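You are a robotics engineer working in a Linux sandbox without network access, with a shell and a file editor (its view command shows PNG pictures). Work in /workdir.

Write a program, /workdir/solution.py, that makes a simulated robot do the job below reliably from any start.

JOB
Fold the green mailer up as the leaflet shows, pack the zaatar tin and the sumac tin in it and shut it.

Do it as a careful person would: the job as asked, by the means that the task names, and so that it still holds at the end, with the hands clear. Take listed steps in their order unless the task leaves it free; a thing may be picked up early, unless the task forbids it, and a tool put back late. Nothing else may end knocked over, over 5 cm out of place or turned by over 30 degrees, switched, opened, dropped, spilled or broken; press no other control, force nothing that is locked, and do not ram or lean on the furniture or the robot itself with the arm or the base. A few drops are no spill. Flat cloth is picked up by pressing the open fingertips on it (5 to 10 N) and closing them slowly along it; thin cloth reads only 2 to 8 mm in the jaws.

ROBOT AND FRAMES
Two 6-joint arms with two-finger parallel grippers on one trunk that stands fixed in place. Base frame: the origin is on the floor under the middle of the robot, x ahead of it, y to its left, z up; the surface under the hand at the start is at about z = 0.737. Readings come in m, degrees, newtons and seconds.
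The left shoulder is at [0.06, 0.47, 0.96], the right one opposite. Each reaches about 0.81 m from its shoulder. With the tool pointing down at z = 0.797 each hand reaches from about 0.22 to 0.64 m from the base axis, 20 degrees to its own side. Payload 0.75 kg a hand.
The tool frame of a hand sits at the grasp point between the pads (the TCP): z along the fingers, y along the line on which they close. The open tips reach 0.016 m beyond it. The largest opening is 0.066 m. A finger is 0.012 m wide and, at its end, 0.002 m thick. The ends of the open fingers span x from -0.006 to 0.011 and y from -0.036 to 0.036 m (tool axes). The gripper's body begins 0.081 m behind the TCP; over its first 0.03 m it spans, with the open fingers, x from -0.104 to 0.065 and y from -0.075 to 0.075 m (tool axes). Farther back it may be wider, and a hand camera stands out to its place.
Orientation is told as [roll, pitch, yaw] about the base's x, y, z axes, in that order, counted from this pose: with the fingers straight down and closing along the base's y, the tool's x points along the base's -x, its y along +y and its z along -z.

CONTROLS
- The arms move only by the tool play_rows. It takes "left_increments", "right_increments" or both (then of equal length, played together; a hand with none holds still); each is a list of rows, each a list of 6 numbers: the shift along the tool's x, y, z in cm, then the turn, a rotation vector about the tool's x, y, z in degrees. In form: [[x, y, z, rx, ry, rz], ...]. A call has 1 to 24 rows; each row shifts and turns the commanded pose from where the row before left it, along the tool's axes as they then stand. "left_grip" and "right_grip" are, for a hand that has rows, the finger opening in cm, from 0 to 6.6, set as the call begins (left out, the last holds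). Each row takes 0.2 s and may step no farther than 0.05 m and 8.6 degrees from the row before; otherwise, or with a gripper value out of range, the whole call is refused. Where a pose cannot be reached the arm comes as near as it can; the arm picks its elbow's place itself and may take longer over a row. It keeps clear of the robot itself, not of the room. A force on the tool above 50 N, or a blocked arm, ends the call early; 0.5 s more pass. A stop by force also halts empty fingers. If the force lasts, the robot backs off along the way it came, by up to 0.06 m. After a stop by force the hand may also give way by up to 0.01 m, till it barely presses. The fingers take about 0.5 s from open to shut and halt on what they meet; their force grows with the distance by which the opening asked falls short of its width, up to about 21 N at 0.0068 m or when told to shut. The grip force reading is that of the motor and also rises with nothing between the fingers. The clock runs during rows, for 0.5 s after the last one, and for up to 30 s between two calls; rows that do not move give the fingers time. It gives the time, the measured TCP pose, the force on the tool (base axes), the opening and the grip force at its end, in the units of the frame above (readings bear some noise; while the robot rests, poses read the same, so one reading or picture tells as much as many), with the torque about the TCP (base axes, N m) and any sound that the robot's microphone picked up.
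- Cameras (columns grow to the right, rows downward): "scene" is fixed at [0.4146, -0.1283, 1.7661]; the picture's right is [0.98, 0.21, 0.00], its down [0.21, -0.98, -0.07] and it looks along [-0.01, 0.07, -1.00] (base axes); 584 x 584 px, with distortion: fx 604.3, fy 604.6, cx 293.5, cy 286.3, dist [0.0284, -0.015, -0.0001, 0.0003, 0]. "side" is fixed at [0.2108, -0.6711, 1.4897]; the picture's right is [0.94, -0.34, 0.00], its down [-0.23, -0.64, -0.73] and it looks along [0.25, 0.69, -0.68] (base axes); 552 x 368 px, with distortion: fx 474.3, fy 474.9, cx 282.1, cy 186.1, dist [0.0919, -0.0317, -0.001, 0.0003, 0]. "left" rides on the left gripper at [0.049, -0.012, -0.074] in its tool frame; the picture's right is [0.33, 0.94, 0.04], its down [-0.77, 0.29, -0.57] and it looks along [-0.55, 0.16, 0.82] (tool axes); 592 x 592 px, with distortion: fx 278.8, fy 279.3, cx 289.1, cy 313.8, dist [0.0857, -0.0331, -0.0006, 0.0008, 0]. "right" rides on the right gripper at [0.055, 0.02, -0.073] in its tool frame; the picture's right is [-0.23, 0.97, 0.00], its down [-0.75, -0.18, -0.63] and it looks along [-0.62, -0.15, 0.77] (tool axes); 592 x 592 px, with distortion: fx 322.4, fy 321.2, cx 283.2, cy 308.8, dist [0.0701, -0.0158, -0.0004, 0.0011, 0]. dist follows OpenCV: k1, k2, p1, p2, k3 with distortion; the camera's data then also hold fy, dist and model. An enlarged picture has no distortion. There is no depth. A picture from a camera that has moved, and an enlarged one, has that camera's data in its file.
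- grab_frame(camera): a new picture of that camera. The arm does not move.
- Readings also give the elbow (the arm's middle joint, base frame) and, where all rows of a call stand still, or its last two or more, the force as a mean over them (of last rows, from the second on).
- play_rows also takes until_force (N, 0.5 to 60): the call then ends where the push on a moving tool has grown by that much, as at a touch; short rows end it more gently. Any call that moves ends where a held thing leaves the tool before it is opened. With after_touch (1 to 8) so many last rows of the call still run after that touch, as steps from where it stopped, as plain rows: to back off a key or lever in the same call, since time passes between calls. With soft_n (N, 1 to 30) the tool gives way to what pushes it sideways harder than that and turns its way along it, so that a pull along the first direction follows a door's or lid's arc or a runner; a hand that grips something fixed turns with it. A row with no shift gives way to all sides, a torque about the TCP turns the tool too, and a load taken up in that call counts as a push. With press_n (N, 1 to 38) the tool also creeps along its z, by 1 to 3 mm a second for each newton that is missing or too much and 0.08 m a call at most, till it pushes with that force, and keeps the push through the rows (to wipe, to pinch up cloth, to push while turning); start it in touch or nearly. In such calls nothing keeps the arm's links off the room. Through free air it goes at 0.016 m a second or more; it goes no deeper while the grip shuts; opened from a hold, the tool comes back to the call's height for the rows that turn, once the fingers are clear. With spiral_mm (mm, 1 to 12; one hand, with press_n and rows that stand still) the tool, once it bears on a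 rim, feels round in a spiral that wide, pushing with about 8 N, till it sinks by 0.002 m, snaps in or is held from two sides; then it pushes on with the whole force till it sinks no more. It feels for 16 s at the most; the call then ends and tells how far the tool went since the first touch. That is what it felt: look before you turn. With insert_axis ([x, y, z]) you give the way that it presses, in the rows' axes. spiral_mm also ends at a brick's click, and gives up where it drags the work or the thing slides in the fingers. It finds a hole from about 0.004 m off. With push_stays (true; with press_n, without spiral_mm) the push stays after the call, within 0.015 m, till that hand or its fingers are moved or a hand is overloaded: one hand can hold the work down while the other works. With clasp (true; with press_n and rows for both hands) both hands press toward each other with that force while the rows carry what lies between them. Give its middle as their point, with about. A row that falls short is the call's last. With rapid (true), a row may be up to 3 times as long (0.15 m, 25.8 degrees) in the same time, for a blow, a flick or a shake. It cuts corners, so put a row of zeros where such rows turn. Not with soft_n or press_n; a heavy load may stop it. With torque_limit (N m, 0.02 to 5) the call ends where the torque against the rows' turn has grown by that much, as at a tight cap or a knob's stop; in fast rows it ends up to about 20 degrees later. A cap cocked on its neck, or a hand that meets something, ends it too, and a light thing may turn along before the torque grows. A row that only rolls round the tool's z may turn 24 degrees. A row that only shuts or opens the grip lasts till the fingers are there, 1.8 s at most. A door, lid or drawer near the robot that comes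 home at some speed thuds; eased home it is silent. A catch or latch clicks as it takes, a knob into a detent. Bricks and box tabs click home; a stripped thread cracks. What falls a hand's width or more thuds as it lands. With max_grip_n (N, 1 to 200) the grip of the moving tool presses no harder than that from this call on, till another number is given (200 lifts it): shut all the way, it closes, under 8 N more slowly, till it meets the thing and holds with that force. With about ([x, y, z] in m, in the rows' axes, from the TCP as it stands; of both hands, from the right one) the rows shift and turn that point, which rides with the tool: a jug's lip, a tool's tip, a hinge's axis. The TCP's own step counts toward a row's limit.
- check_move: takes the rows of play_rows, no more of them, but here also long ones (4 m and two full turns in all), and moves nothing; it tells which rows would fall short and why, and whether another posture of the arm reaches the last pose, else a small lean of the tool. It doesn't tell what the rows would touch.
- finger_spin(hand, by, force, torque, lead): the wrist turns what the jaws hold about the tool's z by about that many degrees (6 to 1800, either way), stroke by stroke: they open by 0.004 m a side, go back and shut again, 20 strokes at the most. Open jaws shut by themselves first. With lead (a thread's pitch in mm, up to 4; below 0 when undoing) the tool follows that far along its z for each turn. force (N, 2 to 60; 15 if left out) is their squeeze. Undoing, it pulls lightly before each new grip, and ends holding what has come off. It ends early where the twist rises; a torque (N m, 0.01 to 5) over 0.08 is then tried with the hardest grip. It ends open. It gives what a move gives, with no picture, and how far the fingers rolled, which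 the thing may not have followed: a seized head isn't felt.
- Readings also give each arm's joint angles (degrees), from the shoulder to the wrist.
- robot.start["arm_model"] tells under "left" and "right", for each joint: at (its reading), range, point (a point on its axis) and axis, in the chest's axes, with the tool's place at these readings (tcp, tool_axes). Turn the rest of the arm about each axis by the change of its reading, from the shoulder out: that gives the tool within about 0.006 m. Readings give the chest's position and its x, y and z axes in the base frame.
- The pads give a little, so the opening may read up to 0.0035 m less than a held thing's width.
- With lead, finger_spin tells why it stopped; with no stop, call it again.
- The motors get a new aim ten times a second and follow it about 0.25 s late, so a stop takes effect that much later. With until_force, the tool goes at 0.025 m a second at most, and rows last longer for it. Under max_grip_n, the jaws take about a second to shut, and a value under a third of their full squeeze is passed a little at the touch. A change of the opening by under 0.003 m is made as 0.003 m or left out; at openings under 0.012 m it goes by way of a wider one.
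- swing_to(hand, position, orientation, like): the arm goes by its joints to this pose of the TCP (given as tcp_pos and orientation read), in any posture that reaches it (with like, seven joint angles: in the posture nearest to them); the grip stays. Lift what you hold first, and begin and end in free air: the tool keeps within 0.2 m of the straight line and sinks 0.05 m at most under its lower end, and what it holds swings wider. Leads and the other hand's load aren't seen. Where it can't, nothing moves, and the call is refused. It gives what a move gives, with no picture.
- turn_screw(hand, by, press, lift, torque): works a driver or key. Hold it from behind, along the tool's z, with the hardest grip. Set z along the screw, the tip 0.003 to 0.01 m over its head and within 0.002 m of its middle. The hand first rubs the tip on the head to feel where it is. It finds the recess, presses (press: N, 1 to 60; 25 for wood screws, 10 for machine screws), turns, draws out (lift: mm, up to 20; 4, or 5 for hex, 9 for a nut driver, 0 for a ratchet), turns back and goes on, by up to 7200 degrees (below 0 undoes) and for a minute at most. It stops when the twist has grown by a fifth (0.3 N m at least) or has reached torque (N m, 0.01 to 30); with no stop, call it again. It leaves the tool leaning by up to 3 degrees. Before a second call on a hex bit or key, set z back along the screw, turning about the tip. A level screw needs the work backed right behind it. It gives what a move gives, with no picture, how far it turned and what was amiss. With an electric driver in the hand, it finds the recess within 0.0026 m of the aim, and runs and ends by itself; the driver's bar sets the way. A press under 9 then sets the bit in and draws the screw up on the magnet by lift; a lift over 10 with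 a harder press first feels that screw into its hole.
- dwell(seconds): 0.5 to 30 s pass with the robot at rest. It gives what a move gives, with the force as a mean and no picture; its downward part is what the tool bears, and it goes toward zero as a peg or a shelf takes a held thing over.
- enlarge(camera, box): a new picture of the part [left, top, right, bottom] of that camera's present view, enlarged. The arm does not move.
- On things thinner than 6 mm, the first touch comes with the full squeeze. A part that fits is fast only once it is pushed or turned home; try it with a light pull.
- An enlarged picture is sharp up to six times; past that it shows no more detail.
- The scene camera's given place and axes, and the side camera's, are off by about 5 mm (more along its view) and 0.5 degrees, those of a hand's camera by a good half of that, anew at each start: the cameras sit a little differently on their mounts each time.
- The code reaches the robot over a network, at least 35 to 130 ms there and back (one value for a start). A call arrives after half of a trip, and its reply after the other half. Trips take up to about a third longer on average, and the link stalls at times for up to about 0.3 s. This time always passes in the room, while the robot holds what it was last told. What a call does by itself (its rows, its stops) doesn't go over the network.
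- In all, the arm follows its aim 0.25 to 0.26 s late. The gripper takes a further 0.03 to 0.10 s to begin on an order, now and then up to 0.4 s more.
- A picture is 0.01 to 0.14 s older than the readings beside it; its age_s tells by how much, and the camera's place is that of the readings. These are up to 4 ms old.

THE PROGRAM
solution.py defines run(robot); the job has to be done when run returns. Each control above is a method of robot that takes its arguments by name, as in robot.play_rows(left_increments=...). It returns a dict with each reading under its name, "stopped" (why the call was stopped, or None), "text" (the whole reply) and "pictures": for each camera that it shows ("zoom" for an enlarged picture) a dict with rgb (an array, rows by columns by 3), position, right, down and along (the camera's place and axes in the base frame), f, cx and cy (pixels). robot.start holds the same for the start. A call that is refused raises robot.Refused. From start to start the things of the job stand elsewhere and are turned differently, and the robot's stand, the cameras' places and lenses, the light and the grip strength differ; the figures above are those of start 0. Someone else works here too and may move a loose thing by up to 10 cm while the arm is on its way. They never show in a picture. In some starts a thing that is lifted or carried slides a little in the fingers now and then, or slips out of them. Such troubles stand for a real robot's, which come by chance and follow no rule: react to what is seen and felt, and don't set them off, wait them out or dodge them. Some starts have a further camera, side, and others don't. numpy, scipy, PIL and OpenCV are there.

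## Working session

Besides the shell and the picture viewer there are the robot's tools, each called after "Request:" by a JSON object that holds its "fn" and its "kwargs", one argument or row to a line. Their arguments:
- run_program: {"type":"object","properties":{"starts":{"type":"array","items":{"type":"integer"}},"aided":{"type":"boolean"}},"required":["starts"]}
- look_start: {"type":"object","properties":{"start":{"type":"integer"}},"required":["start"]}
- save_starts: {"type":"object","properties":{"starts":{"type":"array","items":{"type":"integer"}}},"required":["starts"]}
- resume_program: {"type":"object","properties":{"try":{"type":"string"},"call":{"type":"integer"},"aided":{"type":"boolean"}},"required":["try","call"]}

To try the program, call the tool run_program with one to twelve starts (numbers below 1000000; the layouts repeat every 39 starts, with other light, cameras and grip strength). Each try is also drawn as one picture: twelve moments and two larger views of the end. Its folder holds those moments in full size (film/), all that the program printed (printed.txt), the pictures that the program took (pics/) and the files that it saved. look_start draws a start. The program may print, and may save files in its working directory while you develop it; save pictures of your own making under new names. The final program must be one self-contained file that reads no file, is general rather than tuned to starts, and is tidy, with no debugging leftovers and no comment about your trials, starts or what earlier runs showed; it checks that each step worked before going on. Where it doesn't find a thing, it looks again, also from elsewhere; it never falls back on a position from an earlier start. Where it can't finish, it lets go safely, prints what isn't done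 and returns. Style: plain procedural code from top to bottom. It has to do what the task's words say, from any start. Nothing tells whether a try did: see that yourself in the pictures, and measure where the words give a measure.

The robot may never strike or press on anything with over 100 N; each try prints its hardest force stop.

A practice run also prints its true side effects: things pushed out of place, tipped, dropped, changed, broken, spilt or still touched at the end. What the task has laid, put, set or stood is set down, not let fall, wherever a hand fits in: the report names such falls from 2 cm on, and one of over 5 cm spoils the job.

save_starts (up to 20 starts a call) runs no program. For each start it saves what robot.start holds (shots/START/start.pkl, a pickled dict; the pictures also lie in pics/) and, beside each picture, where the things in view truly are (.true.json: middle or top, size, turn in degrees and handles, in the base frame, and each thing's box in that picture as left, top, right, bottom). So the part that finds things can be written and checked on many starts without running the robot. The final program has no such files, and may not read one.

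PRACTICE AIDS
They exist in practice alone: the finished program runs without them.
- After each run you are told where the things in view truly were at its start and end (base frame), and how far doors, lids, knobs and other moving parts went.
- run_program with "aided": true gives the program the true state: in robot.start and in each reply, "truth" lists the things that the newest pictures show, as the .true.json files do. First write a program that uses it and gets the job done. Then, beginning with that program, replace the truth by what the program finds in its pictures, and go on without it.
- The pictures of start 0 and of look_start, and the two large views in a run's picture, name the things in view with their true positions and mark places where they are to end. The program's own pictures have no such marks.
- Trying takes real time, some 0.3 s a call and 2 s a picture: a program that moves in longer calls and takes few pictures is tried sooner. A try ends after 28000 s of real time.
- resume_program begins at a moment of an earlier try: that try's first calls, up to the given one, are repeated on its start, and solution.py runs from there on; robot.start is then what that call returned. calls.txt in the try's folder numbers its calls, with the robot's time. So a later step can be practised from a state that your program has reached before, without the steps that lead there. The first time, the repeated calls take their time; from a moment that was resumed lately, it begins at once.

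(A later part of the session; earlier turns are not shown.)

```bash
cd /workdir && cat src/d_job.py src/e_fold.py
```

```text
# ---------------------------------------------------------------- getting ready

def parked(side):
    return np.linalg.inv(S["box"]) @ mirrored(tool((330, 380, 960), 0, 0, -30), side)


def from_shoulder(side, point, least=8, spin=None, height=110):
    """A pose with the tips at point (mailer's frame) that leans no more than it must to be reached from that height."""
    toward = apply(np.linalg.inv(S["box"]), shoulder(side)) - point
    toward = np.degrees(np.arctan2(toward[1], toward[0]))
    for lean in sorted(range(-24, 45, 4), key=lambda lean: abs(lean - least)):
        T = tool(point, lean, toward, toward + 180 if spin is None else spin)
        if all(in_reach(side, S["box"] @ shifted(near, out * cos(toward), out * sin(toward), z))
               for near, z in ((T, -25), (T, 100), (back_off(T, height), 0)) for out in (-15, 15)):
            return T
    raise Failed(f"the {HAND[side]} arm does not reach")


def look_down(point, height, spin=None):
    """A picture of the left hand's camera with the tips that high over a point (base frame)."""
    point = apply(np.linalg.inv(S["box"]), point)
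    move({1: back_off(from_shoulder(1, point + (0, 0, 30), 0, spin, height - 30), height - 30)}, 45, {1: 66}, rest=2)
    return hand_picture(1)


def in_mailer(point):
    return bool(S["locked"]) and (abs(apply(np.linalg.inv(S["box"]), point)[:2]) < (59, 90)).all()


def tin_top(x, y):
    """The top of a tin that stands at this place: on the board, in the mailer or on the table."""
    point = np.array([x, y, S["table"] + TIN])
    if "board" not in S or (abs(apply(np.linalg.inv(S["board"]), point)[:2]) < S["board home"][1]).all():
        return point + (0, 0, BOARD)
    return point + (0, 0, CARD * in_mailer(point))


def find_tin(name):
    """Looks for a tin where it was last seen, then in the whole room, then from other places; ends close over it."""
    for place in (S["tins"].get(name), "scene", (380, 170), (330, 320), (500, 250), (280, 60)):
        if isinstance(place, str):
            move({1: parked(1)}, 45)
            found = seek_tin(room_picture(place), name, tin_top(380, 150), 300)
        elif place is not None:
            found = seek_tin(look_down(tin_top(*place[:2]), 160), name, tin_top(*place[:2]), 180)
        if place is not None and found is not None:
            if not in_mailer(found):
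                found = seek_tin(look_down(found, 70), name, tin_top(*found[:2]), 130)
            if found is not None:
                S["tins"][name] = found
                return found
    raise Failed(f"the {name} tin is not to be seen")


def find_board(ends):
    """The board's pose and half sizes, given two points that lie along it, and the picture it was found in."""
    along = np.degrees(np.arctan2(*(ends[1] - ends[0])[1::-1]))
    for height, turn in ((170, 0), (210, 30), (210, -30)):
        picture = look_down(np.mean(ends, 0), height, (along + 50) % 180 - 140 + turn)
        tins = [seek_tin(picture, name, top, 40) for name, top in S["tins"].items()]
        if all(top is not None for top in tins):
            board, half, score = seek_board(picture, [(*end[:2], S["table"] + BOARD) for end in tins or ends])
            log('board',board[:2,3],round(heading(board)),half*2,round(score,2))  # DEV
            if score > 0.5:
                # The close looks at the tins tell better where things lie than a look from this high.
                error = np.mean(tins, 0) - np.mean(ends, 0) if tins else np.zeros(3)
                return pose(-error) @ board, half
    raise Failed("the board is not to be seen")


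def press_and_slide(paths, newtons, gap=0):
    """The fingertips come down at the beginning of these paths and draw along what lies there."""
    move({side: shifted(path[0], z=110) for side, path in paths.items()}, 45, dict.fromkeys(paths, gap), rest=0)
    move({side: shifted(path[0], z=25) for side, path in paths.items()}, rest=0)
    found = touch_down({side: shifted(path[0], z=4) for side, path in paths.items()}, min(22, 2 * newtons))
    slide({side: [pose((found[side] - path[0])[:3, 3]) @ T for T in path] for side, path in paths.items()}, newtons)
    show('slid', paths)  # DEV
    lift_off(paths, 110)


def feel_table(x, y):
    """Feels for the table at this place and notes its height. Tells whether it is there."""
    T = from_shoulder(1, np.array([x, y, S["table"]]))
    move({1: [shifted(T, z=110), shifted(T, z=28)]}, 35, {1: 0})
    heights = []
    for z in range(24, -28, -2):
        move({1: shifted(T, z=z)}, rest=0)
        heights.append(here(1)[2, 3])
        there = len(heights) > 2 and heights[-3] - heights[-1] < 1.3
        if there:
            S["table"] = heights[-1]
            break
    log('table',np.round(heights[-4:],1),there)  # DEV
    lift_off([1], 110)
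    return there


def clear_board(limit):
    """Slides the board, with the tins on it, to the left till it lies beyond y = limit or as far as the table goes.

    Gives the y up to which the table is then free.
    """
    for _ in range(4):
        tins = np.array([find_tin(name) for name in TINS])
        board, half = find_board(tins)
        S["board"], middle = board, (board[:3, 3] + tins.mean(0)) / 2
        way = np.array([np.clip(middle[0], 330, 430) - middle[0], limit + 10 - board[1, 3] + abs(board[1, :2]) @ half, 0])
        while "board home" not in S and way[1] > 100 and not feel_table(*(middle + way + (0, 50, 0))[:2]):
            limit, way[1] = limit - 25, way[1] - 25
        S.setdefault("board home", (board, half))
        if way[1] < 12:
            return limit
        spots = np.mgrid[-120:121:4, -60:61:4, :1].reshape(3, -1).T
        margin = (half - abs(spots[:, :2])).min(1)
        spots = apply(board, spots)
        room = np.minimum(margin, np.linalg.norm(spots[:, None, :2] - tins[:, :2], axis=2).min(1) - 40)
        spot = spots[np.argmax(np.minimum(room, 18) - abs(spots[:, 0] - middle[0]) / 15 - np.maximum(spots[:, 1] - middle[1], 0) / 3)]
        press_and_slide({1: [from_shoulder(1, spot + way * part) for part in np.linspace(0, 1, 6)]}, 20)
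    raise Failed("the board does not slide aside")


def find_blank():
    move({side: parked(side) for side in HAND}, 45)
    for name in ("scene", "side", "scene"):
        if name in S["robot"].start["pictures"]:
            box, score = seek_blank(room_picture(name), S["table"] + CARD / 2)
            log('blank',box[:2,3],round(heading(box)),round(score,2))  # DEV
            if score > 0.5:
                return box
    raise Failed("the mailer is not to be seen")


def drag_blank(goal):
    """The hands press on flat parts of the blank and slide it to goal (base frame), or one of them toward it."""
    way = difference(S["box"], goal)

    def path(side, spots, way):
        for x, y in spots:
            points = [apply(twist(way * part), (x, y * side, CARD / 2)) for part in np.linspace(0, 1, 6)]
            placed = apply(S["box"], points)
            if placed[:, 0].min() > 285 and np.linalg.norm((placed - shoulder(side))[:, :2], axis=1).max() < 660:
                return [from_shoulder(side, point) for point in points]
        return None

    paths = {side: path(side, ((0, 150), (30, 180), (85, 110), (175, 80)), way) for side in HAND}
    if not all(paths.values()):
        side, way = (1 if S["box"][1, 3] > 0 else -1), way * (0.7, 0.7, 0, 0, 0, 0)
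        paths = {side: path(side, ((85, 0), (170, 0)), way)}
    if not all(paths.values()):
        raise Failed("the blank is out of reach")
    press_and_slide(paths, 12)
    S["box"] = S["box"] @ twist(way)


def close_to(goal, shift, turn):
    way = difference(S["box"], goal)
    return np.linalg.norm(way[:2]) < shift and abs(way[5]) < turn


def make_room():
    """Brings the blank to where both hands reach all of it."""
    for side in HAND:
        swing(side, parked(side))
    free = clear_board(min(-35, find_blank()[1, 3] + 245) + 238)
    goal = level((308, free - 238, S["table"] + CARD / 2, 0))
    for _ in range(5):
        S["box"] = find_blank()
        if close_to(goal, 14, 4):
            return
        drag_blank(goal)
    raise Failed("the blank does not slide to its place")


def calibrate():
    """Each hand looks at the flat blank in many postures; from that the arms and cameras are trued."""
    views = []
    for side in HAND:
        for lean, toward, spin in ((15, 120, -58), (35, 90, -100), (25, 90, -155), (5, 120, -188), (20, 180, -130),
                                   (20, -90, -90), (20, -90, 0), (5, 120, 72), (35, 90, 90), (40, 90, 0)):
            T = tool((35, 115 if toward < 0 else 50, 0), lean, toward, spin) @ pose((20, 0, -170))
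            move({side: mirrored(T, side)}, 45, grip={side: 66}, rest=2)
            picture = hand_picture(side)
            camera, information, count = fit_camera(picture, S["box"], (45, 30, 20, 12, 6, 3, 3))
            S.setdefault('dbg',[]).append((picture,S['moving'][side].copy(),count,side,camera))  # DEV
            if count > 50:
                views.append(dict(side=side, joints=inverse(side, read_pose(side)), bracket=picture["bracket"],
                                  seen=np.linalg.inv(S["box"]) @ camera, information=information))
                views[-1]['moving']=S['moving'][side].copy()  # DEV
        move({side: parked(side)}, 45)
    check(all(sum(view["side"] == side for view in views) > 6 for side in HAND), "the blank is not seen well")
    misfit = solve_calibration(views)
    log('cal',round(misfit,2),len(views),min(d[2] for d in S['dbg']),S['offsets'],S['mount']);S['views']=views;S.pop('dbg')  # DEV
    check(misfit < 2, "the views of the blank do not agree")


# ---------------------------------------------------------------- folding

def as_left(side, angles=None):
    """The creases' angles, with those of this side standing for the left ones."""
    angles = S["angles"] if angles is None else angles
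    return {name if isinstance(name, str) else (name[0], name[1] * side): angle for name, angle in angles.items()}


VIEWS = [tool((-25, 140, 150), 5, -60, -60), tool((-50, 175, 135), 30, 130, -35)]


def look(side, expected=None, views=VIEWS[:1]):
    """This hand looks where the mailer lies and how its creases stand. Gives them as as_left does.

    expected holds the creases that were just worked on, with the angles at which they should have come to rest.
    """
    expected, before = as_left(side, expected or {}), S["box"]
    S["angles"].update(expected)
    for places in (views, VIEWS[::-1], VIEWS):
        pictures = []
        for place in places:
            work(side, place, 40, 66, rest=2)
            pictures.append(hand_picture(side))
        keep(pictures,list(expected));bef=S['box'],dict(S['angles'])  # DEV
        box, angles, misfit = fit_mailer(pictures, list(expected))
        settled, S["box"] = close_to(box, 25, 10) and misfit < 2500, box
        S["angles"],angles0=angles,S["angles"];looked(bef,expected,misfit);S["angles"]=angles0  # DEV
        if settled:
            S["angles"] = angles
            check(S["force"][-side][2] > -10 or close_to(before, 25, 10), "the mailer has been moved")
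            return as_left(side)
    raise Failed("the mailer does not look as it should")


def against(hinge, angle, inward, onward, turn=0):
    """A force on a panel's edge: toward its hinge and on along its arc."""
    return hinge[:3, :3] @ (rot("y", -angle) @ (-inward, -inward * np.tan(np.radians(turn)), onward))


def about(hinge, angle):
    return hinge @ pose(axes=rot("y", -angle)) @ np.linalg.inv(hinge)


def prise_up(side, name, edge, bow, slant, gap, flip, turn, rises, push, onward):
    """Lifts a panel that lies flat: a pad pushes on its edge and takes it up by friction.

    edge is the place on the edge, from the panel's crease; bow holds the angles that the creases are bent to.
    """
    angles = as_left(side)
    hinge, (reach, along) = crease(name, angles), edge

    def at(part, out):
        point = apply(panel(name, {**angles, **{n: a * part for n, a in bow.items()}}), (reach + out, along, height))
        return pad(pose(point, hinge[:3, :3]), 0, (0, 0, 0), np.interp(part, (0, 1), rises), slant, gap, flip, turn)

    def follow(parts, inward, onward):
        work(side, [at(part, 0) for part in parts], 10, rest=0,
             force=[against(hinge, part * sum(bow.values()), inward, onward * min(1, 3 * part), turn) for part in parts])

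    height = 6 * abs(sin(slant)) - CARD / 2
    work(side, [shifted(at(0, 9), z=80), shifted(at(0, 9), z=9)], 35, gap)
    height += np.clip(touch_down({side: mirrored(at(0, 9), side)}, 4)[side][2, 3] - at(0, 9)[2, 3], -3, 3)
    for inward, down in ((5, 2), (7, 1), (9, 1), (11, 0)):
        work(side, at(0, 0), 3, force=against(hinge, 0, inward, -down, turn))
        short = (mirrored(here(side), side) - at(0, 0))[:3, 3] @ hinge[:3, 0]
        if short < 3.5:
            break
    show(('in', inward, round(short), round(height)))  # DEV
    reach += np.clip(short, -4, 3)
    follow(np.linspace(0, 1, 15)[1:], push, onward)
    show('top', [side])  # DEV
    follow(np.linspace(1, 0.45, 5)[1:], 2, 0)
    work(side, [at(0.45, 12), shifted(at(0.45, 12), z=70)], 15, rest=0)


def push_over(side, name, edge, slant, gap, flip, turn, rises, goal, depth, newtons):
    """Sets a pad behind the raised edge of a panel and folds it to goal. Gives the way back."""
    hinge, (reach, along), start = crease(name, as_left(side)), edge, as_left(side)[name]
    depth = min(depth, reach * sin(start) - 3)

    def at(angle):
        share = np.clip((angle - rises[1] + 15) / 30, 0, 1)
        behind = pad(hinge, angle, (reach - depth * share, along, -CARD / 2), np.clip(angle, *rises), slant, gap, flip, turn)
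        return back_off(behind, -depth * (1 - share))

    clear = pose(hinge[:3, 0] * 9)
    work(side, [shifted(clear @ at(start), z=80), shifted(clear @ back_off(at(start), depth), z=10)], 35, gap, rest=0)
    work(side, [clear @ back_off(at(start), depth), clear @ at(start)], 8)
    work(side, at(start), 4, force=-hinge[:3, 0] * min(newtons, 4), rest=0)
    folding = np.linspace(start, goal, 16)
    work(side, [at(a) for a in folding], 15,
         force=[against(hinge, a, np.interp(np.clip(a, *rises) - a, (15, 55), (0, 5)), newtons, turn) for a in folding])
    show('over', [side])  # DEV
    rest = 0.55 * goal - 10
    return [at(a) for a in np.linspace(goal, rest, 8)] + [clear @ back_off(at(rest), 60)]


def pinching(name, angle, place, slant, flip, angles):
    """The pose in which a hand holds a panel by its faces."""
    return pad(crease(name, angles), angle, (*place, 0), angle, slant, 0, flip)


def pinch(side, T):
    work(side, T, 8)
    work(side, T, grip=0, rest=4)
    check(0.8 < opening(side) < 7, "the fingers missed the card")


def lift_by_ear(side, slant, flip):
    ear = ("front ear", 1)
    push_over(side, ear, (55, 22), slant, 28, flip, 0, (62, 62), 60, 18, 2)
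    held = pinching(ear, 62, (20, 28), slant, flip, as_left(side))
    pinch(side, held)
    hinge = crease("front", {})
    rising = range(3, 46, 3)
    work(side, [about(hinge, a) @ held for a in rising], force=[against(hinge, a, 0, 3) for a in rising])
    work(side, [about(hinge, a) @ held for a in (42, 36, 30, 26)])
    work(side, about(hinge, 26) @ held, grip=28, rest=2)
    work(side, back_off(about(hinge, 26) @ held, 70), 12, rest=0)


def sweep_ear(side, wall, goal, posture):
    """The shut fingers take an ear of a standing wall round to goal and let it spring back."""
    name, angles = (wall + " ear", 1), as_left(side)
    start, rest = angles.get(name, 0) - 20, 0.55 * goal - 20

    def at(angle):
        gives = np.interp(angle, (start + 15, start + 35, 85, 150), (0, 12, 10, 0)) * (angles[wall] < 80)
        along = 22 if wall == "front" else -14
        return tool(apply(crease(name, {wall: angles[wall] + gives}), rot("y", -angle) @ (43, along, -5)), *posture)

    def clear(angle):
        return shifted(at(angle), y=20 * (angle > 0))

    work(side, [back_off(clear(start), 100), back_off(clear(start), 35)], 35, 0, rest=0)
    work(side, [clear(start)] + [at(a) for a in np.linspace(start, goal, 16)], 12)
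    show('swept', [side])  # DEV
    start = max(start, rest - 15)
    work(side, [at(a) for a in np.linspace(goal, rest, 8)] + [clear(rest), back_off(clear(rest), 100)], 20, rest=0)


def hold_front(side, height=25, slant=21):
    """This hand takes the front wall by its faces, stands it upright and presses the mailer down. The other lets go."""
    angles = np.linspace(S["angles"]["front"], 90, 7)
    path = [pinching("front", angle, (height, -51), -slant, 1, {}) for angle in angles]
    work(side, [shifted(path[0], y=40, z=110), shifted(path[0], -42 * cos(angles[0]), 0, 42 * sin(angles[0]))], 35, 24, rest=0)
    pinch(side, path[0])
    work(side, path, force=np.linspace((0, 0, -4), (0, 0, -20), 7))
    S["angles"]["front"] = 90
    if opening(-side) < 7:
        let_go(-side)


def let_go(side):
    move({side: here(side)}, rest=0)
    move({side: aimed(side)}, grip={side: 24}, rest=2)
    move({side: [shifted(aimed(side), z=40), shifted(aimed(side), y=50 * side, z=110)]}, 15, rest=0)


def on_inner_wall(angles, reach, rise, gap, flip=-1):
    """The hand with its outer pad on the outside of the left inner wall; a gap below 0 means its inner pad."""
    point = apply(panel(("inner", 1), dict(zip(SIDE_WALL, angles))), (reach, 14, -CARD / 2))
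    return pad(pose(point, rot("z", 90)), 0, (0, 0, 0), rise, np.interp(angles[0], (0, 60), (5, 13)), gap, flip)


def raise_side(side):
    """Pushes a lifted side wall upright and bends its inner half inward."""
    start = np.array([as_left(side)[name] for name in SIDE_WALL])
    depth = min(14, on_inner_wall(start, 53, 90, 0)[2, 3] - 4)
    flip = -1 if S["locked"] else 1  # the hand's wide side must keep off an upright lid

    def at(angles):
        share = np.clip((sum(angles) - 60) / 30, 0, 1)
        return back_off(on_inner_wall(angles, 53 - depth * share, 73, 40, flip), -depth * (1 - share))

    before = shifted(at(start), y=8)
    work(side, [shifted(before, z=60), shifted(back_off(before, depth), z=10)], 35, 40, rest=0)
    work(side, [back_off(before, depth), before], 8)
    work(side, at(start), 4, force=(0, -4, 0))
    upright, bent, rest = np.maximum((85, 15, 20), start), (91, 44, 44), (45, 22, 22)
    work(side, [at(a) for a in np.r_[np.linspace(start, upright, 12), np.linspace(upright, bent, 8)]], 8,
         force=np.r_[np.linspace((0, -4, 2), (0, -2, 0), 12), np.linspace((0, -2, 0), (0, -1, -4), 8)])
    zshow('bent', side)  # DEV
    work(side, [at(a) for a in np.linspace(bent, rest, 8)] + [shifted(at(rest), y=10, z=50)], 20, rest=0)


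def roll_in(side):
    """One finger takes the inner wall down while the other backs the outer wall; then they squeeze the tabs home."""
    start = np.array([as_left(side)[name] for name in SIDE_WALL])
    over = [on_inner_wall(a, 33, 90, -60) for a in np.linspace(start, np.maximum(start, (90, 52, 52)), 9)]
    work(side, [shifted(over[0], y=20, z=60), shifted(over[0], y=18, z=25)], 35, 56, rest=0)
    work(side, [shifted(over[0], y=15)] + over, 10, force=np.linspace((0, 0, 0), (0, -1, -3), 10), rest=0)
    zshow('level', side)  # DEV

    def astride(gap, height):
        return pose((-14, 96.5 - gap / 2, height), over[-1][:3, :3])

    work(side, shifted(astride(40, 44), y=8), 4, force=(0, 0, -4), rest=0)
    for gap, height in ((40, 42), (40, 26), (32, 14), (24, 10), (16, 11)):
        work(side, astride(gap, height), 4, gap, force=(0, 0, -5), rest=0)
        zshow((gap, round(opening(side))), side)  # DEV
        check(here(side)[2, 3] < height + 10, "the inner wall does not go down")
    work(side, astride(13, 14), 3, 7, force=(0, 0, -3), rest=3)
    zshow(('shut', opening(side)), side)  # DEV
    for z,down in ((10,15),(7,28),(6,38)):
        work(side, astride(13, z), 3, force=(0, 0, -down))
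        zshow((down, opening(side),round(here(side)[2,3])), side)  # DEV
    work(side, astride(13, 8), force=(0, 0, -3), rest=0)
    work(side, astride(13, 8), grip=24, rest=2)
    work(side, astride(13, 75), 15, rest=0)
    zshow('up', side)  # DEV
    work(side, astride(18, 72), 10, 0, rest=2)
    work(side, [astride(18, 59)] * 2, 5, force=[(0, 0, -4), (0, 0, -22)], rest=2)
    zshow('pressed', side)  # DEV
    lift_off([side], 60)


def hold_ears(side):
    """Lays a finger across each ear of this side and presses them down, which holds both walls upright."""
    angles, name = as_left(side), ("back ear", 1)

    def at(wall, ear):
        return tool(apply(panel(name, {"back": wall, name: ear}), (39, -46.3, 0)), 66, 90, -90) @ pose((-11.5, -19, 19))

    now, upright = (angles["back"], angles[name]), (90, 100)
    start = at(*now)
    work(side, [shifted(start, -10, 70, 60), shifted(start, -4, 40, 16), shifted(start, 0, 0, 10)], 30, 26, rest=0)
    work(side, start, 3, force=(0, 0, -5), rest=0)
    show('on', [side])  # DEV
    work(side, [at(*both) for both in np.linspace(now, upright, 10)], force=(-2, -2, -10))
    show('drawn', [side])  # DEV
    work(side, at(*upright), force=(0, -5, -22))
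    show('pressed', [side])  # DEV


def iron_top(side):
    """The shut fingers, held nearly level, lay the side wall's top over the ears and press its crease in."""
    def at(y, z):
        return tool((-10, y, z), 70, 90, -90) @ pose((-6, 0, 0))

    work(side, [at(175, 140), at(170, 64)], 35, 0, rest=0)
    work(side, [at(120, 68), at(95, 72), at(76, 68)], 10, force=(0, -3, 0), rest=0)
    zshow('laid', side)  # DEV
    for y,z,f in ((73,61,12),(70,59,24),(68,57,34),(68,56,42)):
        work(side, at(y, z), 3, force=(0, -6, -f))
        zshow(f, side)  # DEV
    work(side, [at(72, 70), at(110, 100), at(150, 130)], 20, rest=0)
```

```bash
cd /workdir && cat src/f_shut.py src/g_main.py
```

```text
# ---------------------------------------------------------------- packing and shutting

def carry(side, goal):
    """The hand that holds the mailer slides it to goal (base frame)."""
    way = difference(S["box"], goal)
    move({side: [twist(way * part) @ aimed(side) for part in np.linspace(0, 1, 5)]}, 12, force={side: (0, 0, -2)})
    S["box"] = goal


def grasping(top, turn=0):
    """The left hand round a tin whose top is there (mailer's frame)."""
    return level((*top, turn)) @ tool((2, 0, -17), 15, 180, 180)


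def take_tin(name):
    """Grips a tin where its neighbour and the trunk leave room. Gives the hand's pose."""
    top, other = (apply(np.linalg.inv(S["box"]), S["tins"][which]) for which in (name, TINS[name == TINS[0]]))

    def ease(turn):
        T = grasping(top, turn)
        fingers = apply(T, [(x, y, -12) for x in (-10, 10) for y in (-40, 40)])
        room = min(np.linalg.norm((fingers - other)[:, :2], axis=1).min() - 29, 20)
        return room - abs(turn - 60) / 20 - 100 * (not all(in_reach(1, S["box"] @ shifted(T, z=z)) for z in (0, 70)))

    turn = max(range(0, 281, 10), key=ease)
    work(1, [shifted(grasping(top, turn), z=z) for z in (70, 45)], 35, 66, rest=2)
    seen = ring_middle(hand_picture(1), S["tins"][name])
    log('tin', name, turn, None if seen is None else seen - S["tins"][name])  # DEV
    check(seen is not None and np.linalg.norm(seen - S["tins"][name]) < 8, f"the {name} tin has been moved")
    pick = grasping(apply(np.linalg.inv(S["box"]), seen), turn)
    work(1, [shifted(pick, z=28), pick], 6)
    show('at', [1])  # DEV
    work(1, pick, grip=0, rest=4)
    show(('grip', opening(1)), [1])  # DEV
    check(opening(1) > 42, f"the fingers missed the {name} tin")
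    return pick


def set_tin_down(place):
    work(1, shifted(place, z=8), 6, rest=0)
    down = touch_down({1: shifted(place, z=2)}, 8)[1]
    show(('down', opening(1)), [1])  # DEV
    check(opening(1) > 42, "the tin slipped out of the fingers")
    work(1, down, grip=min(66, opening(1) + 9), rest=3)
    work(1, [back_off(down, 25), back_off(down, 110)], 12, rest=0)


def pack_tin(name):
    """Takes a tin from where it stands, carries it low and sets it down in the mailer's free half."""
    other = S["tins"][TINS[name == TINS[0]]]
    taken = apply(np.linalg.inv(S["box"]), other)[1] if in_mailer(other) else 33
    top = np.array([6, np.clip(taken - np.copysign(70, taken), -48, 48), CARD / 2 + TIN])
    pick, place = take_tin(name), grasping(top)
    beside = shifted(place, -25, 150 - top[1])
    try:
        work(1, [shifted(pick, z=40), shifted(beside, z=45)], 20, rest=0)
        check(opening(1) > 42, "the tin slipped out of the fingers")
        work(1, [shifted(beside, 0, -10, 74), shifted(place, -20, 40 - top[1], 74), shifted(place, -4, 0, 30)], 20)
    except Failed:
        if opening(1) > 42:
            work(1, [shifted(here(1), z=30), shifted(pick, z=75), shifted(pick, z=30)], 20)
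            set_tin_down(pick)
        raise
    show(('over', opening(1)), [1])  # DEV
    set_tin_down(place)
    S["tins"][name] = apply(S["box"], top)


def fold_wings():
    """Both hands fold the wings in, and lower the lid till the side walls keep them.

    The right hand keeps its wing pinched and carries the lid; the left one makes room and only leans a pad on its wing.
    """
    name, angles = ("wing", 1), dict(S["angles"])

    def at(side, wing, lid=angles["lid"], rise=None, gap=CARD):
        hinge, slant = crease(name, {**angles, "lid": lid}), -62 if side > 0 else -78
        return mirrored(pad(hinge, wing, (28, -82, -CARD / 2), rise or wing, slant, gap) @ pose((6, 0, 0)), side)

    def leaning(lid):
        return shifted(at(1, 98, rise=42, gap=22), *(at(1, 98, lid) - at(1, 98))[:3, 3])

    start = {side: angles["wing", side] for side in HAND}
    for distances, step, grip, rest in (((90, 35), 35, 24, 0), ((0,), 8, 24, 1), ((0,), 8, 0, 4)):
        move({side: [back_off(at(side, start[side]), d) for d in distances] for side in HAND},
             step, dict.fromkeys(HAND, grip), rest=rest)
    zshow(('pinch', opening(1), opening(-1)), 0)  # DEV
    for left, right in ((45, 35), (102, 35), (58, 58), (46, 98)):
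        goal = {1: left, -1: right}
        move({side: [at(side, a) for a in np.linspace(start[side], goal[side], 7)[1:]] for side in HAND},
             force=dict.fromkeys(HAND, (0, 0, -4)), rest=0)
        start = goal
    zshow((left, right), 0)  # DEV
    move({1: leaning(angles["lid"]), -1: at(-1, 98)}, 6, {1: 22}, {1: (0, -3, -1), -1: (0, 0, -8)})
    zshow('fork', 0)  # DEV
    lids = np.linspace(angles["lid"], 36, 9)
    move({1: [leaning(lid) for lid in lids], -1: [at(-1, 98, lid) for lid in lids]}, 6, force={1: (0, -3, -1), -1: (-1, 0, -9)})
    zshow(36, 0)  # DEV
    work(1, [shifted(leaning(36), y=8), shifted(back_off(leaning(36), 20), y=25), shifted(on_lid(50), 0, 110, 40)], 15, rest=0)
    last = at(-1, 90, 50)
    move({-1: [at(-1, 92, 43), last]}, 6, force={-1: (0, 0, -6)}, rest=0)
    work(1, [shifted(on_lid(50), 10, 0, 30), on_lid(48)], 15, 0, rest=0)
    work(1, on_lid(50), force=(-1, 0, -4))
    move({-1: last}, grip={-1: 16}, rest=2)
    zshow('open', 0)  # DEV
    move({-1: [back_off(last, 26), shifted(back_off(last, 26), y=-45), shifted(last, 0, -100, 60)]}, 12, rest=0)
    work(1, [on_lid(lid) for lid in (56, 62, 68)], 8, force=(0, 0, -7))
    zshow('down', 1)  # DEV
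    work(1, [on_lid(lid) for lid in (62, 56, 52)], 8, force=(0, 0, -2))


def on_lid(lid):
    return tool(apply(panel("lid", {"back": 90, "lid": lid}), (70, 35, -CARD)), 20, 90, 90)


def bend_tuck():
    """While the left hand bears on the lid, the right one takes the tuck flap by its side and twists it round its crease."""
    angles = look(-1, {"lid": 52, ("wing", 1): 88, ("wing", -1): 88})

    def at(tuck):
        return pinching("tuck", tuck, (32, 65), 80, -1, angles)

    def twist_through(tucks, shares):
        move({1: [on_lid(52)] * len(tucks), -1: [mirrored(at(tuck), -1) for tuck in tucks]},
             force={1: [(0, 0, -2 - 4 * share) for share in shares], -1: [(0, 0, 4 * share) for share in shares]})

    work(-1, [back_off(at(angles["tuck"]), distance) for distance in (80, 30)], 35, 26, rest=0)
    pinch(-1, at(angles["tuck"]))
    twist_through(np.linspace(angles["tuck"], 104, 12), np.minimum(np.arange(12) / 2, 1))
    zshow('twisted', 0)  # DEV
    twist_through(np.linspace(104, 52, 6), np.linspace(1, 0, 6))
    work(-1, at(52), grip=16, rest=2)
    work(-1, [back_off(at(52), 30), shifted(back_off(at(52), 70), z=50)], 15, rest=0)
    work(1, [shifted(on_lid(52), 5, 0, 20), shifted(on_lid(52), 20, 80, 60)], 15, rest=0)


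def shut_lid():
    """The right hand backs the mailer. One left finger leads the tuck flap inside the front wall, the other presses the lid."""
    angles, gap = dict(S["angles"]), 45
    backing = tool((63, 16, 46), 56, 68, -112)

    def astride(lid, tuck):
        return pad(crease("tuck", {**angles, "lid": lid}), tuck, (34, -6, -CARD / 2), -33, 14, -gap)

    def follow(path, newtons, down):
        push = np.array([(-cos(lid + tuck), 0, -sin(lid + tuck)) for lid, tuck in path]) * np.reshape(newtons, (-1, 1))
        move({1: [astride(*both) for both in path], -1: [mirrored(backing, -1)] * len(path)}, 4,
             force={1: push - (0, 0, down), -1: push * (-0.8, 0, 0)})

    start, bent = (angles["lid"], angles["tuck"]), (55, 120)
    work(-1, [shifted(backing, 10, 60, 90), shifted(backing, 10, 0, 30)], 35, 0, rest=0)
    work(-1, [shifted(backing, 10), backing], 8)
    work(1, [shifted(astride(*start), 0, 60, 50), shifted(astride(*start), z=20)], 35, gap, rest=0)
    zshow('backed', 0)  # DEV
    follow(np.linspace(start, bent, 12), np.minimum(np.arange(12) * 0.7, 5), 0)
    zshow('bent', 0)  # DEV
    follow(np.linspace(bent, (72, 114), 4)[1:], 4, 6)
    zshow('low', 0)  # DEV
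    follow([(72, 114)], 4, 6 + np.clip((here(1) - aimed(1))[2, 3], 0, 8))
    zshow('in', 0)  # DEV

    def pressing(lid):
        point = apply(panel("lid", {**angles, "lid": lid}), (80, -6, -CARD / 2))
        return pad(pose(point), 0, (0, 0, 0), np.interp(lid, (72, 78, 90), (118, 92, 84)), 14, gap)

    move({1: [pressing(lid) for lid in (74, 78, 84, 90)], -1: [mirrored(backing, -1)] * 4}, 3, force={1: (0, 0, -8)})
    work(1, pressing(90), force=(0, 0, -18))
    zshow('home', 1)  # DEV
    work(-1, [shifted(backing, 10), shifted(backing, 10, 0, 30), shifted(backing, 10, 90, 80)], 20, rest=0)
    lift_off([1], 100)


# ---------------------------------------------------------------- the job, step by step

def lift_panel(side, name, rest, *how):
    """Prises a panel up till its edge stays off the table; rest holds the angles to be expected then."""
    for _ in range(3):
        if as_left(side)[name] < 0.55 * rest[name]:
            prise_up(side, name, *how)
            look(side, rest)
    check(as_left(side)[name] >= 0.55 * rest[name], "the card does not come off the table")


def slide_blank(x, tolerance):
    """Brings the blank that far ahead; far to the right it is turned a little, which suits the right wrist."""
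    goal = level((x, *S["box"][1:3, 3], -2 - S["box"][1, 3] / 17))
    for _ in range(3):
        if not close_to(goal, tolerance, 5):
            drag_blank(goal)
            look(1), look(-1)
    check(close_to(goal, tolerance, 5), "the blank does not slide to its place")


def lift_back_wall():
    slide_blank(305, 20)
    hold_down(1, tool((-30, 65, 4), 28, 90, -90), 30)
    look(-1)
    lift_panel(-1, "back", {"back": 12}, (158, 98), {"back": 44}, 22, 30, 1, 22, (80, 90), 7, 1.5)
    work(-1, push_over(-1, "back", (158, 98), 22, 40, 1, 10, (75, 92), 88, 9, 2), 20)
    check(look(-1, {"back": 36})["back"] > 25, "the back wall fell back")
    lift_off([1], 110)


def crease_back_wall():
    slide_blank(394, 12)
    hold_down(1, tool((-5, 180, 4), 28, 90, -90))
    work(-1, push_over(-1, "back", (158, 98), 25, 40, 1, 10, (80, 92), 142, 20, 2), 20)
    check(look(-1, {"back": 68})["back"] > 55, "the back wall fell back")
    lift_off([1], 110)


def raise_front_wall():
    """Ends with the right hand holding the wall upright."""
    if S["angles"]["front"] > 36:
        return hold_front(-1)
    ear, over = ("front ear", 1), tool((-30, 150, 120), 27, 90, 90)
    work(1, over, 40)
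    hold_down(1, tool((-18, 46, 4), 27, 90, 90), 30, 24)
    if look(-1)["front"] < 13:
        lift_panel(-1, ear, {ear: 20}, (55, 21), {ear: 45}, 0, 40, 1, 0, (86, 104), 5, 2)
        lift_by_ear(-1, 8, 1)
        check(look(-1, {"front": 21, ear: 32})["front"] >= 13, "the front wall fell back")
    push_over(-1, "front", (55, -62), -8, 44, 1, 0, (82, 90), 86, 12, 5)
    upright = pinching("front", 90, (25, -52), -20, 1, {})
    pinch(-1, upright)
    work(-1, upright, force=(0, 0, -20))
    S["angles"]["front"] = 90
    lift_off([1], 110)
    work(1, over, 40)


def keep_front(side):
    """Sees to it that this hand holds the front wall, and has the other one look."""
    if opening(side) >= 7:
        hold_front(side, 25 + 5 * bool(S["locked"]))
    look(-side)


def fold_ears(side):
    keep_front(-side)
    for wall, goal, rest, posture in (("back", 75, 35, (46, 108, -85)), ("back", 172, 88, (26, 150, -152)),
                                      ("front", 168, 90, (21, 90, -160))):
        ear = (wall + " ear", 1)
        for _ in range(2):
            if as_left(side)[ear] < rest - 11:
                sweep_ear(side, wall, goal, posture)
                look(side, {ear: rest, "back": S["angles"]["back"]})
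        check(as_left(side)[ear] >= rest - 15, f"the {wall} ear does not stay folded")


def lift_side_wall(side):
    outer, top, inner = SIDE_WALL
    keep_front(-side)
    if as_left(side)[outer] < 30:
        lift_panel(side, inner, {top: 4, inner: 17}, (53.1, 16), {top: 24, inner: 34}, 0, 40, -1, 0, (86, 98), 6, 3)
        raise_side(side)
        check(look(side, {outer: 46, top: 7, inner: 36}, VIEWS[::-1])[outer] >= 30, "the side wall fell back")


def lock_side_wall(side):
    outer, top, inner = SIDE_WALL
    if S["locked"]:
        keep_front(-side)
    else:
        hold_front(side, 33, 12)
        look(-side)
        hold_ears(-side)
        let_go(side)
        angles = look(side, {"front": 90, "back": 90})
        check(min(angles["front"], angles["back"]) > 83, "the walls are not held upright")
    iron_top(side)
    look(side, {outer: 50, top: 46, inner: 45}, VIEWS[::-1])
    roll_in(side)
    check(look(side, dict.fromkeys(SIDE_WALL, 90))[outer] > 76, "the tabs did not catch")
    S["locked"] += ["front", "back"] + [(name, side) for name in ("outer", "top", "inner", "front ear", "back ear")]
    S["angles"].update(dict.fromkeys(S["locked"], 90))
    if opening(-side) >= 7:
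        lift_off([-side], 100)
        look(-side, {("front ear", 1): 90, ("back ear", 1): 87})


def centre_box():
    keep_front(-1)
    carry(-1, level((375, 0, S["box"][2, 3], 0)))
    let_go(-1)
    look(-1)
    move({-1: parked(-1)}, 45)


def pack(name):
    look(1)
    if not in_mailer(find_tin(name)):
        pack_tin(name)


def fold_lid():
    look(-1)
    if look(1)["lid"] < 36:
        fold_wings()
    else:
        work(1, [shifted(on_lid(52), 20, 80, 60), shifted(on_lid(52), 10, 0, 30)], 35, 0, rest=0)
        work(1, on_lid(52), 8, force=(0, 0, -2))
    bend_tuck()
    look(-1, {"lid": 49, "tuck": 50})
    angles = look(1)
    check(angles["lid"] > 36 and angles["tuck"] > 25, "the wings are not inside")


def close_lid():
    shut_lid()
    check(look(1, {"lid": 90, "tuck": 90})["lid"] > 84, "the lid sprang open")
    S["locked"] = list(PANELS)


def put_board_back():
    """Slides the shut mailer out of the way and the board to where it lay."""
    home, half = S["board home"]
    way = min(0, home[1, 3] - abs(home[1, :2]) @ half - 135 - S["box"][1, 3])
    move({1: parked(1)}, 45)
    if way < -15:
        press_and_slide({-1: [tool((0, way * part, 57), 18, 245, 0) for part in np.linspace(0, 1, 6)]}, 7, 60)
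        S["box"] = S["box"] @ pose((0, way, 0))
    move({-1: parked(-1)}, 45)
    S["tins"] = {}
    for _ in range(4):
        S["board"] = find_board(apply(S["board"], [(-30, 0, 0), (30, 0, 0)]))[0]
        start, goal = (np.linalg.inv(S["box"]) @ T for T in (S["board"], home))
        turn, spin = (heading(goal) - heading(start) + 90) % 180 - 90, (heading(start) + 50) % 180 - 140
        if np.linalg.norm((goal - start)[:2, 3]) < 15 and abs(turn) < 10:
            return move({1: parked(1)}, 45)
        press_and_slide({1: [from_shoulder(1, start[:3, 3] + (goal - start)[:3, 3] * (part, part, 0), spin=spin + turn * part)
                             for part in np.linspace(0, 1, 6)]}, 14, 66)
        S["board"] = home
    raise Failed("the board does not slide back")


def withdraw():
    """Both hands let go and rise clear of the work."""
    for side in sorted(HAND, key=lambda side: -S["force"][side][2]):
        start = here(side)
        if start[2, 3] < 145 or opening(side) < 60:
            move({side: start}, grip={side: min(66, opening(side) + 12)}, rest=2)
            move({side: [shifted(back_off(start, 25), z=12), shifted(back_off(start, 45), y=20 * side, z=80)]}, 12, rest=0)


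def attempt(step, *arguments):
    """Does a step. Where it fails, the hands let go and look again, and it is begun anew."""
    for again in (True, True, False):
        try:
            return step(*arguments)
        except Failed as trouble:
            failed(step, trouble)  # DEV
            if not again:
                raise
        withdraw()
        if S["angles"] and step is not put_board_back:
            for side in HAND:
                look(side, {name: angle for name, angle in as_left(side).items()
                            if name[1] != -1 and name not in as_left(side, dict.fromkeys(S["locked"]))})


STEPS = [("making room for the blank", make_room),
         ("truing the arms", calibrate),
         ("lifting the back wall", lift_back_wall),
         ("creasing the back wall", crease_back_wall),
         ("raising the front wall", raise_front_wall),
         ("folding the left ears", fold_ears, 1),
         ("folding the right ears", fold_ears, -1),
         ("raising the right side wall", lift_side_wall, -1),
         ("locking the right side wall", lock_side_wall, -1),
         ("raising the left side wall", lift_side_wall, 1),
         ("locking the left side wall", lock_side_wall, 1),
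         ("bringing the box to the middle", centre_box),
         ("packing the zaatar tin", pack, "zaatar"),
         ("packing the sumac tin", pack, "sumac"),
         ("folding the wings and the tuck flap", fold_lid),
         ("shutting the lid", close_lid),
         ("putting the board back", put_board_back)]


def run(robot):
    begin(robot)
    for done, (_, step, *arguments) in enumerate(STEPS):
        if not stage(robot, done): continue  # DEV
        try:
            attempt(step, *arguments)
        except (Failed, robot.Refused) as trouble:
            print(f"Stopped: {trouble}. Not done:", ", ".join(title for title, *_ in STEPS[done:][:2]))  # DEV [:2]
            try:
                withdraw()
            except (Failed, robot.Refused):
                print("The hands could not be taken clear.")
            return
```

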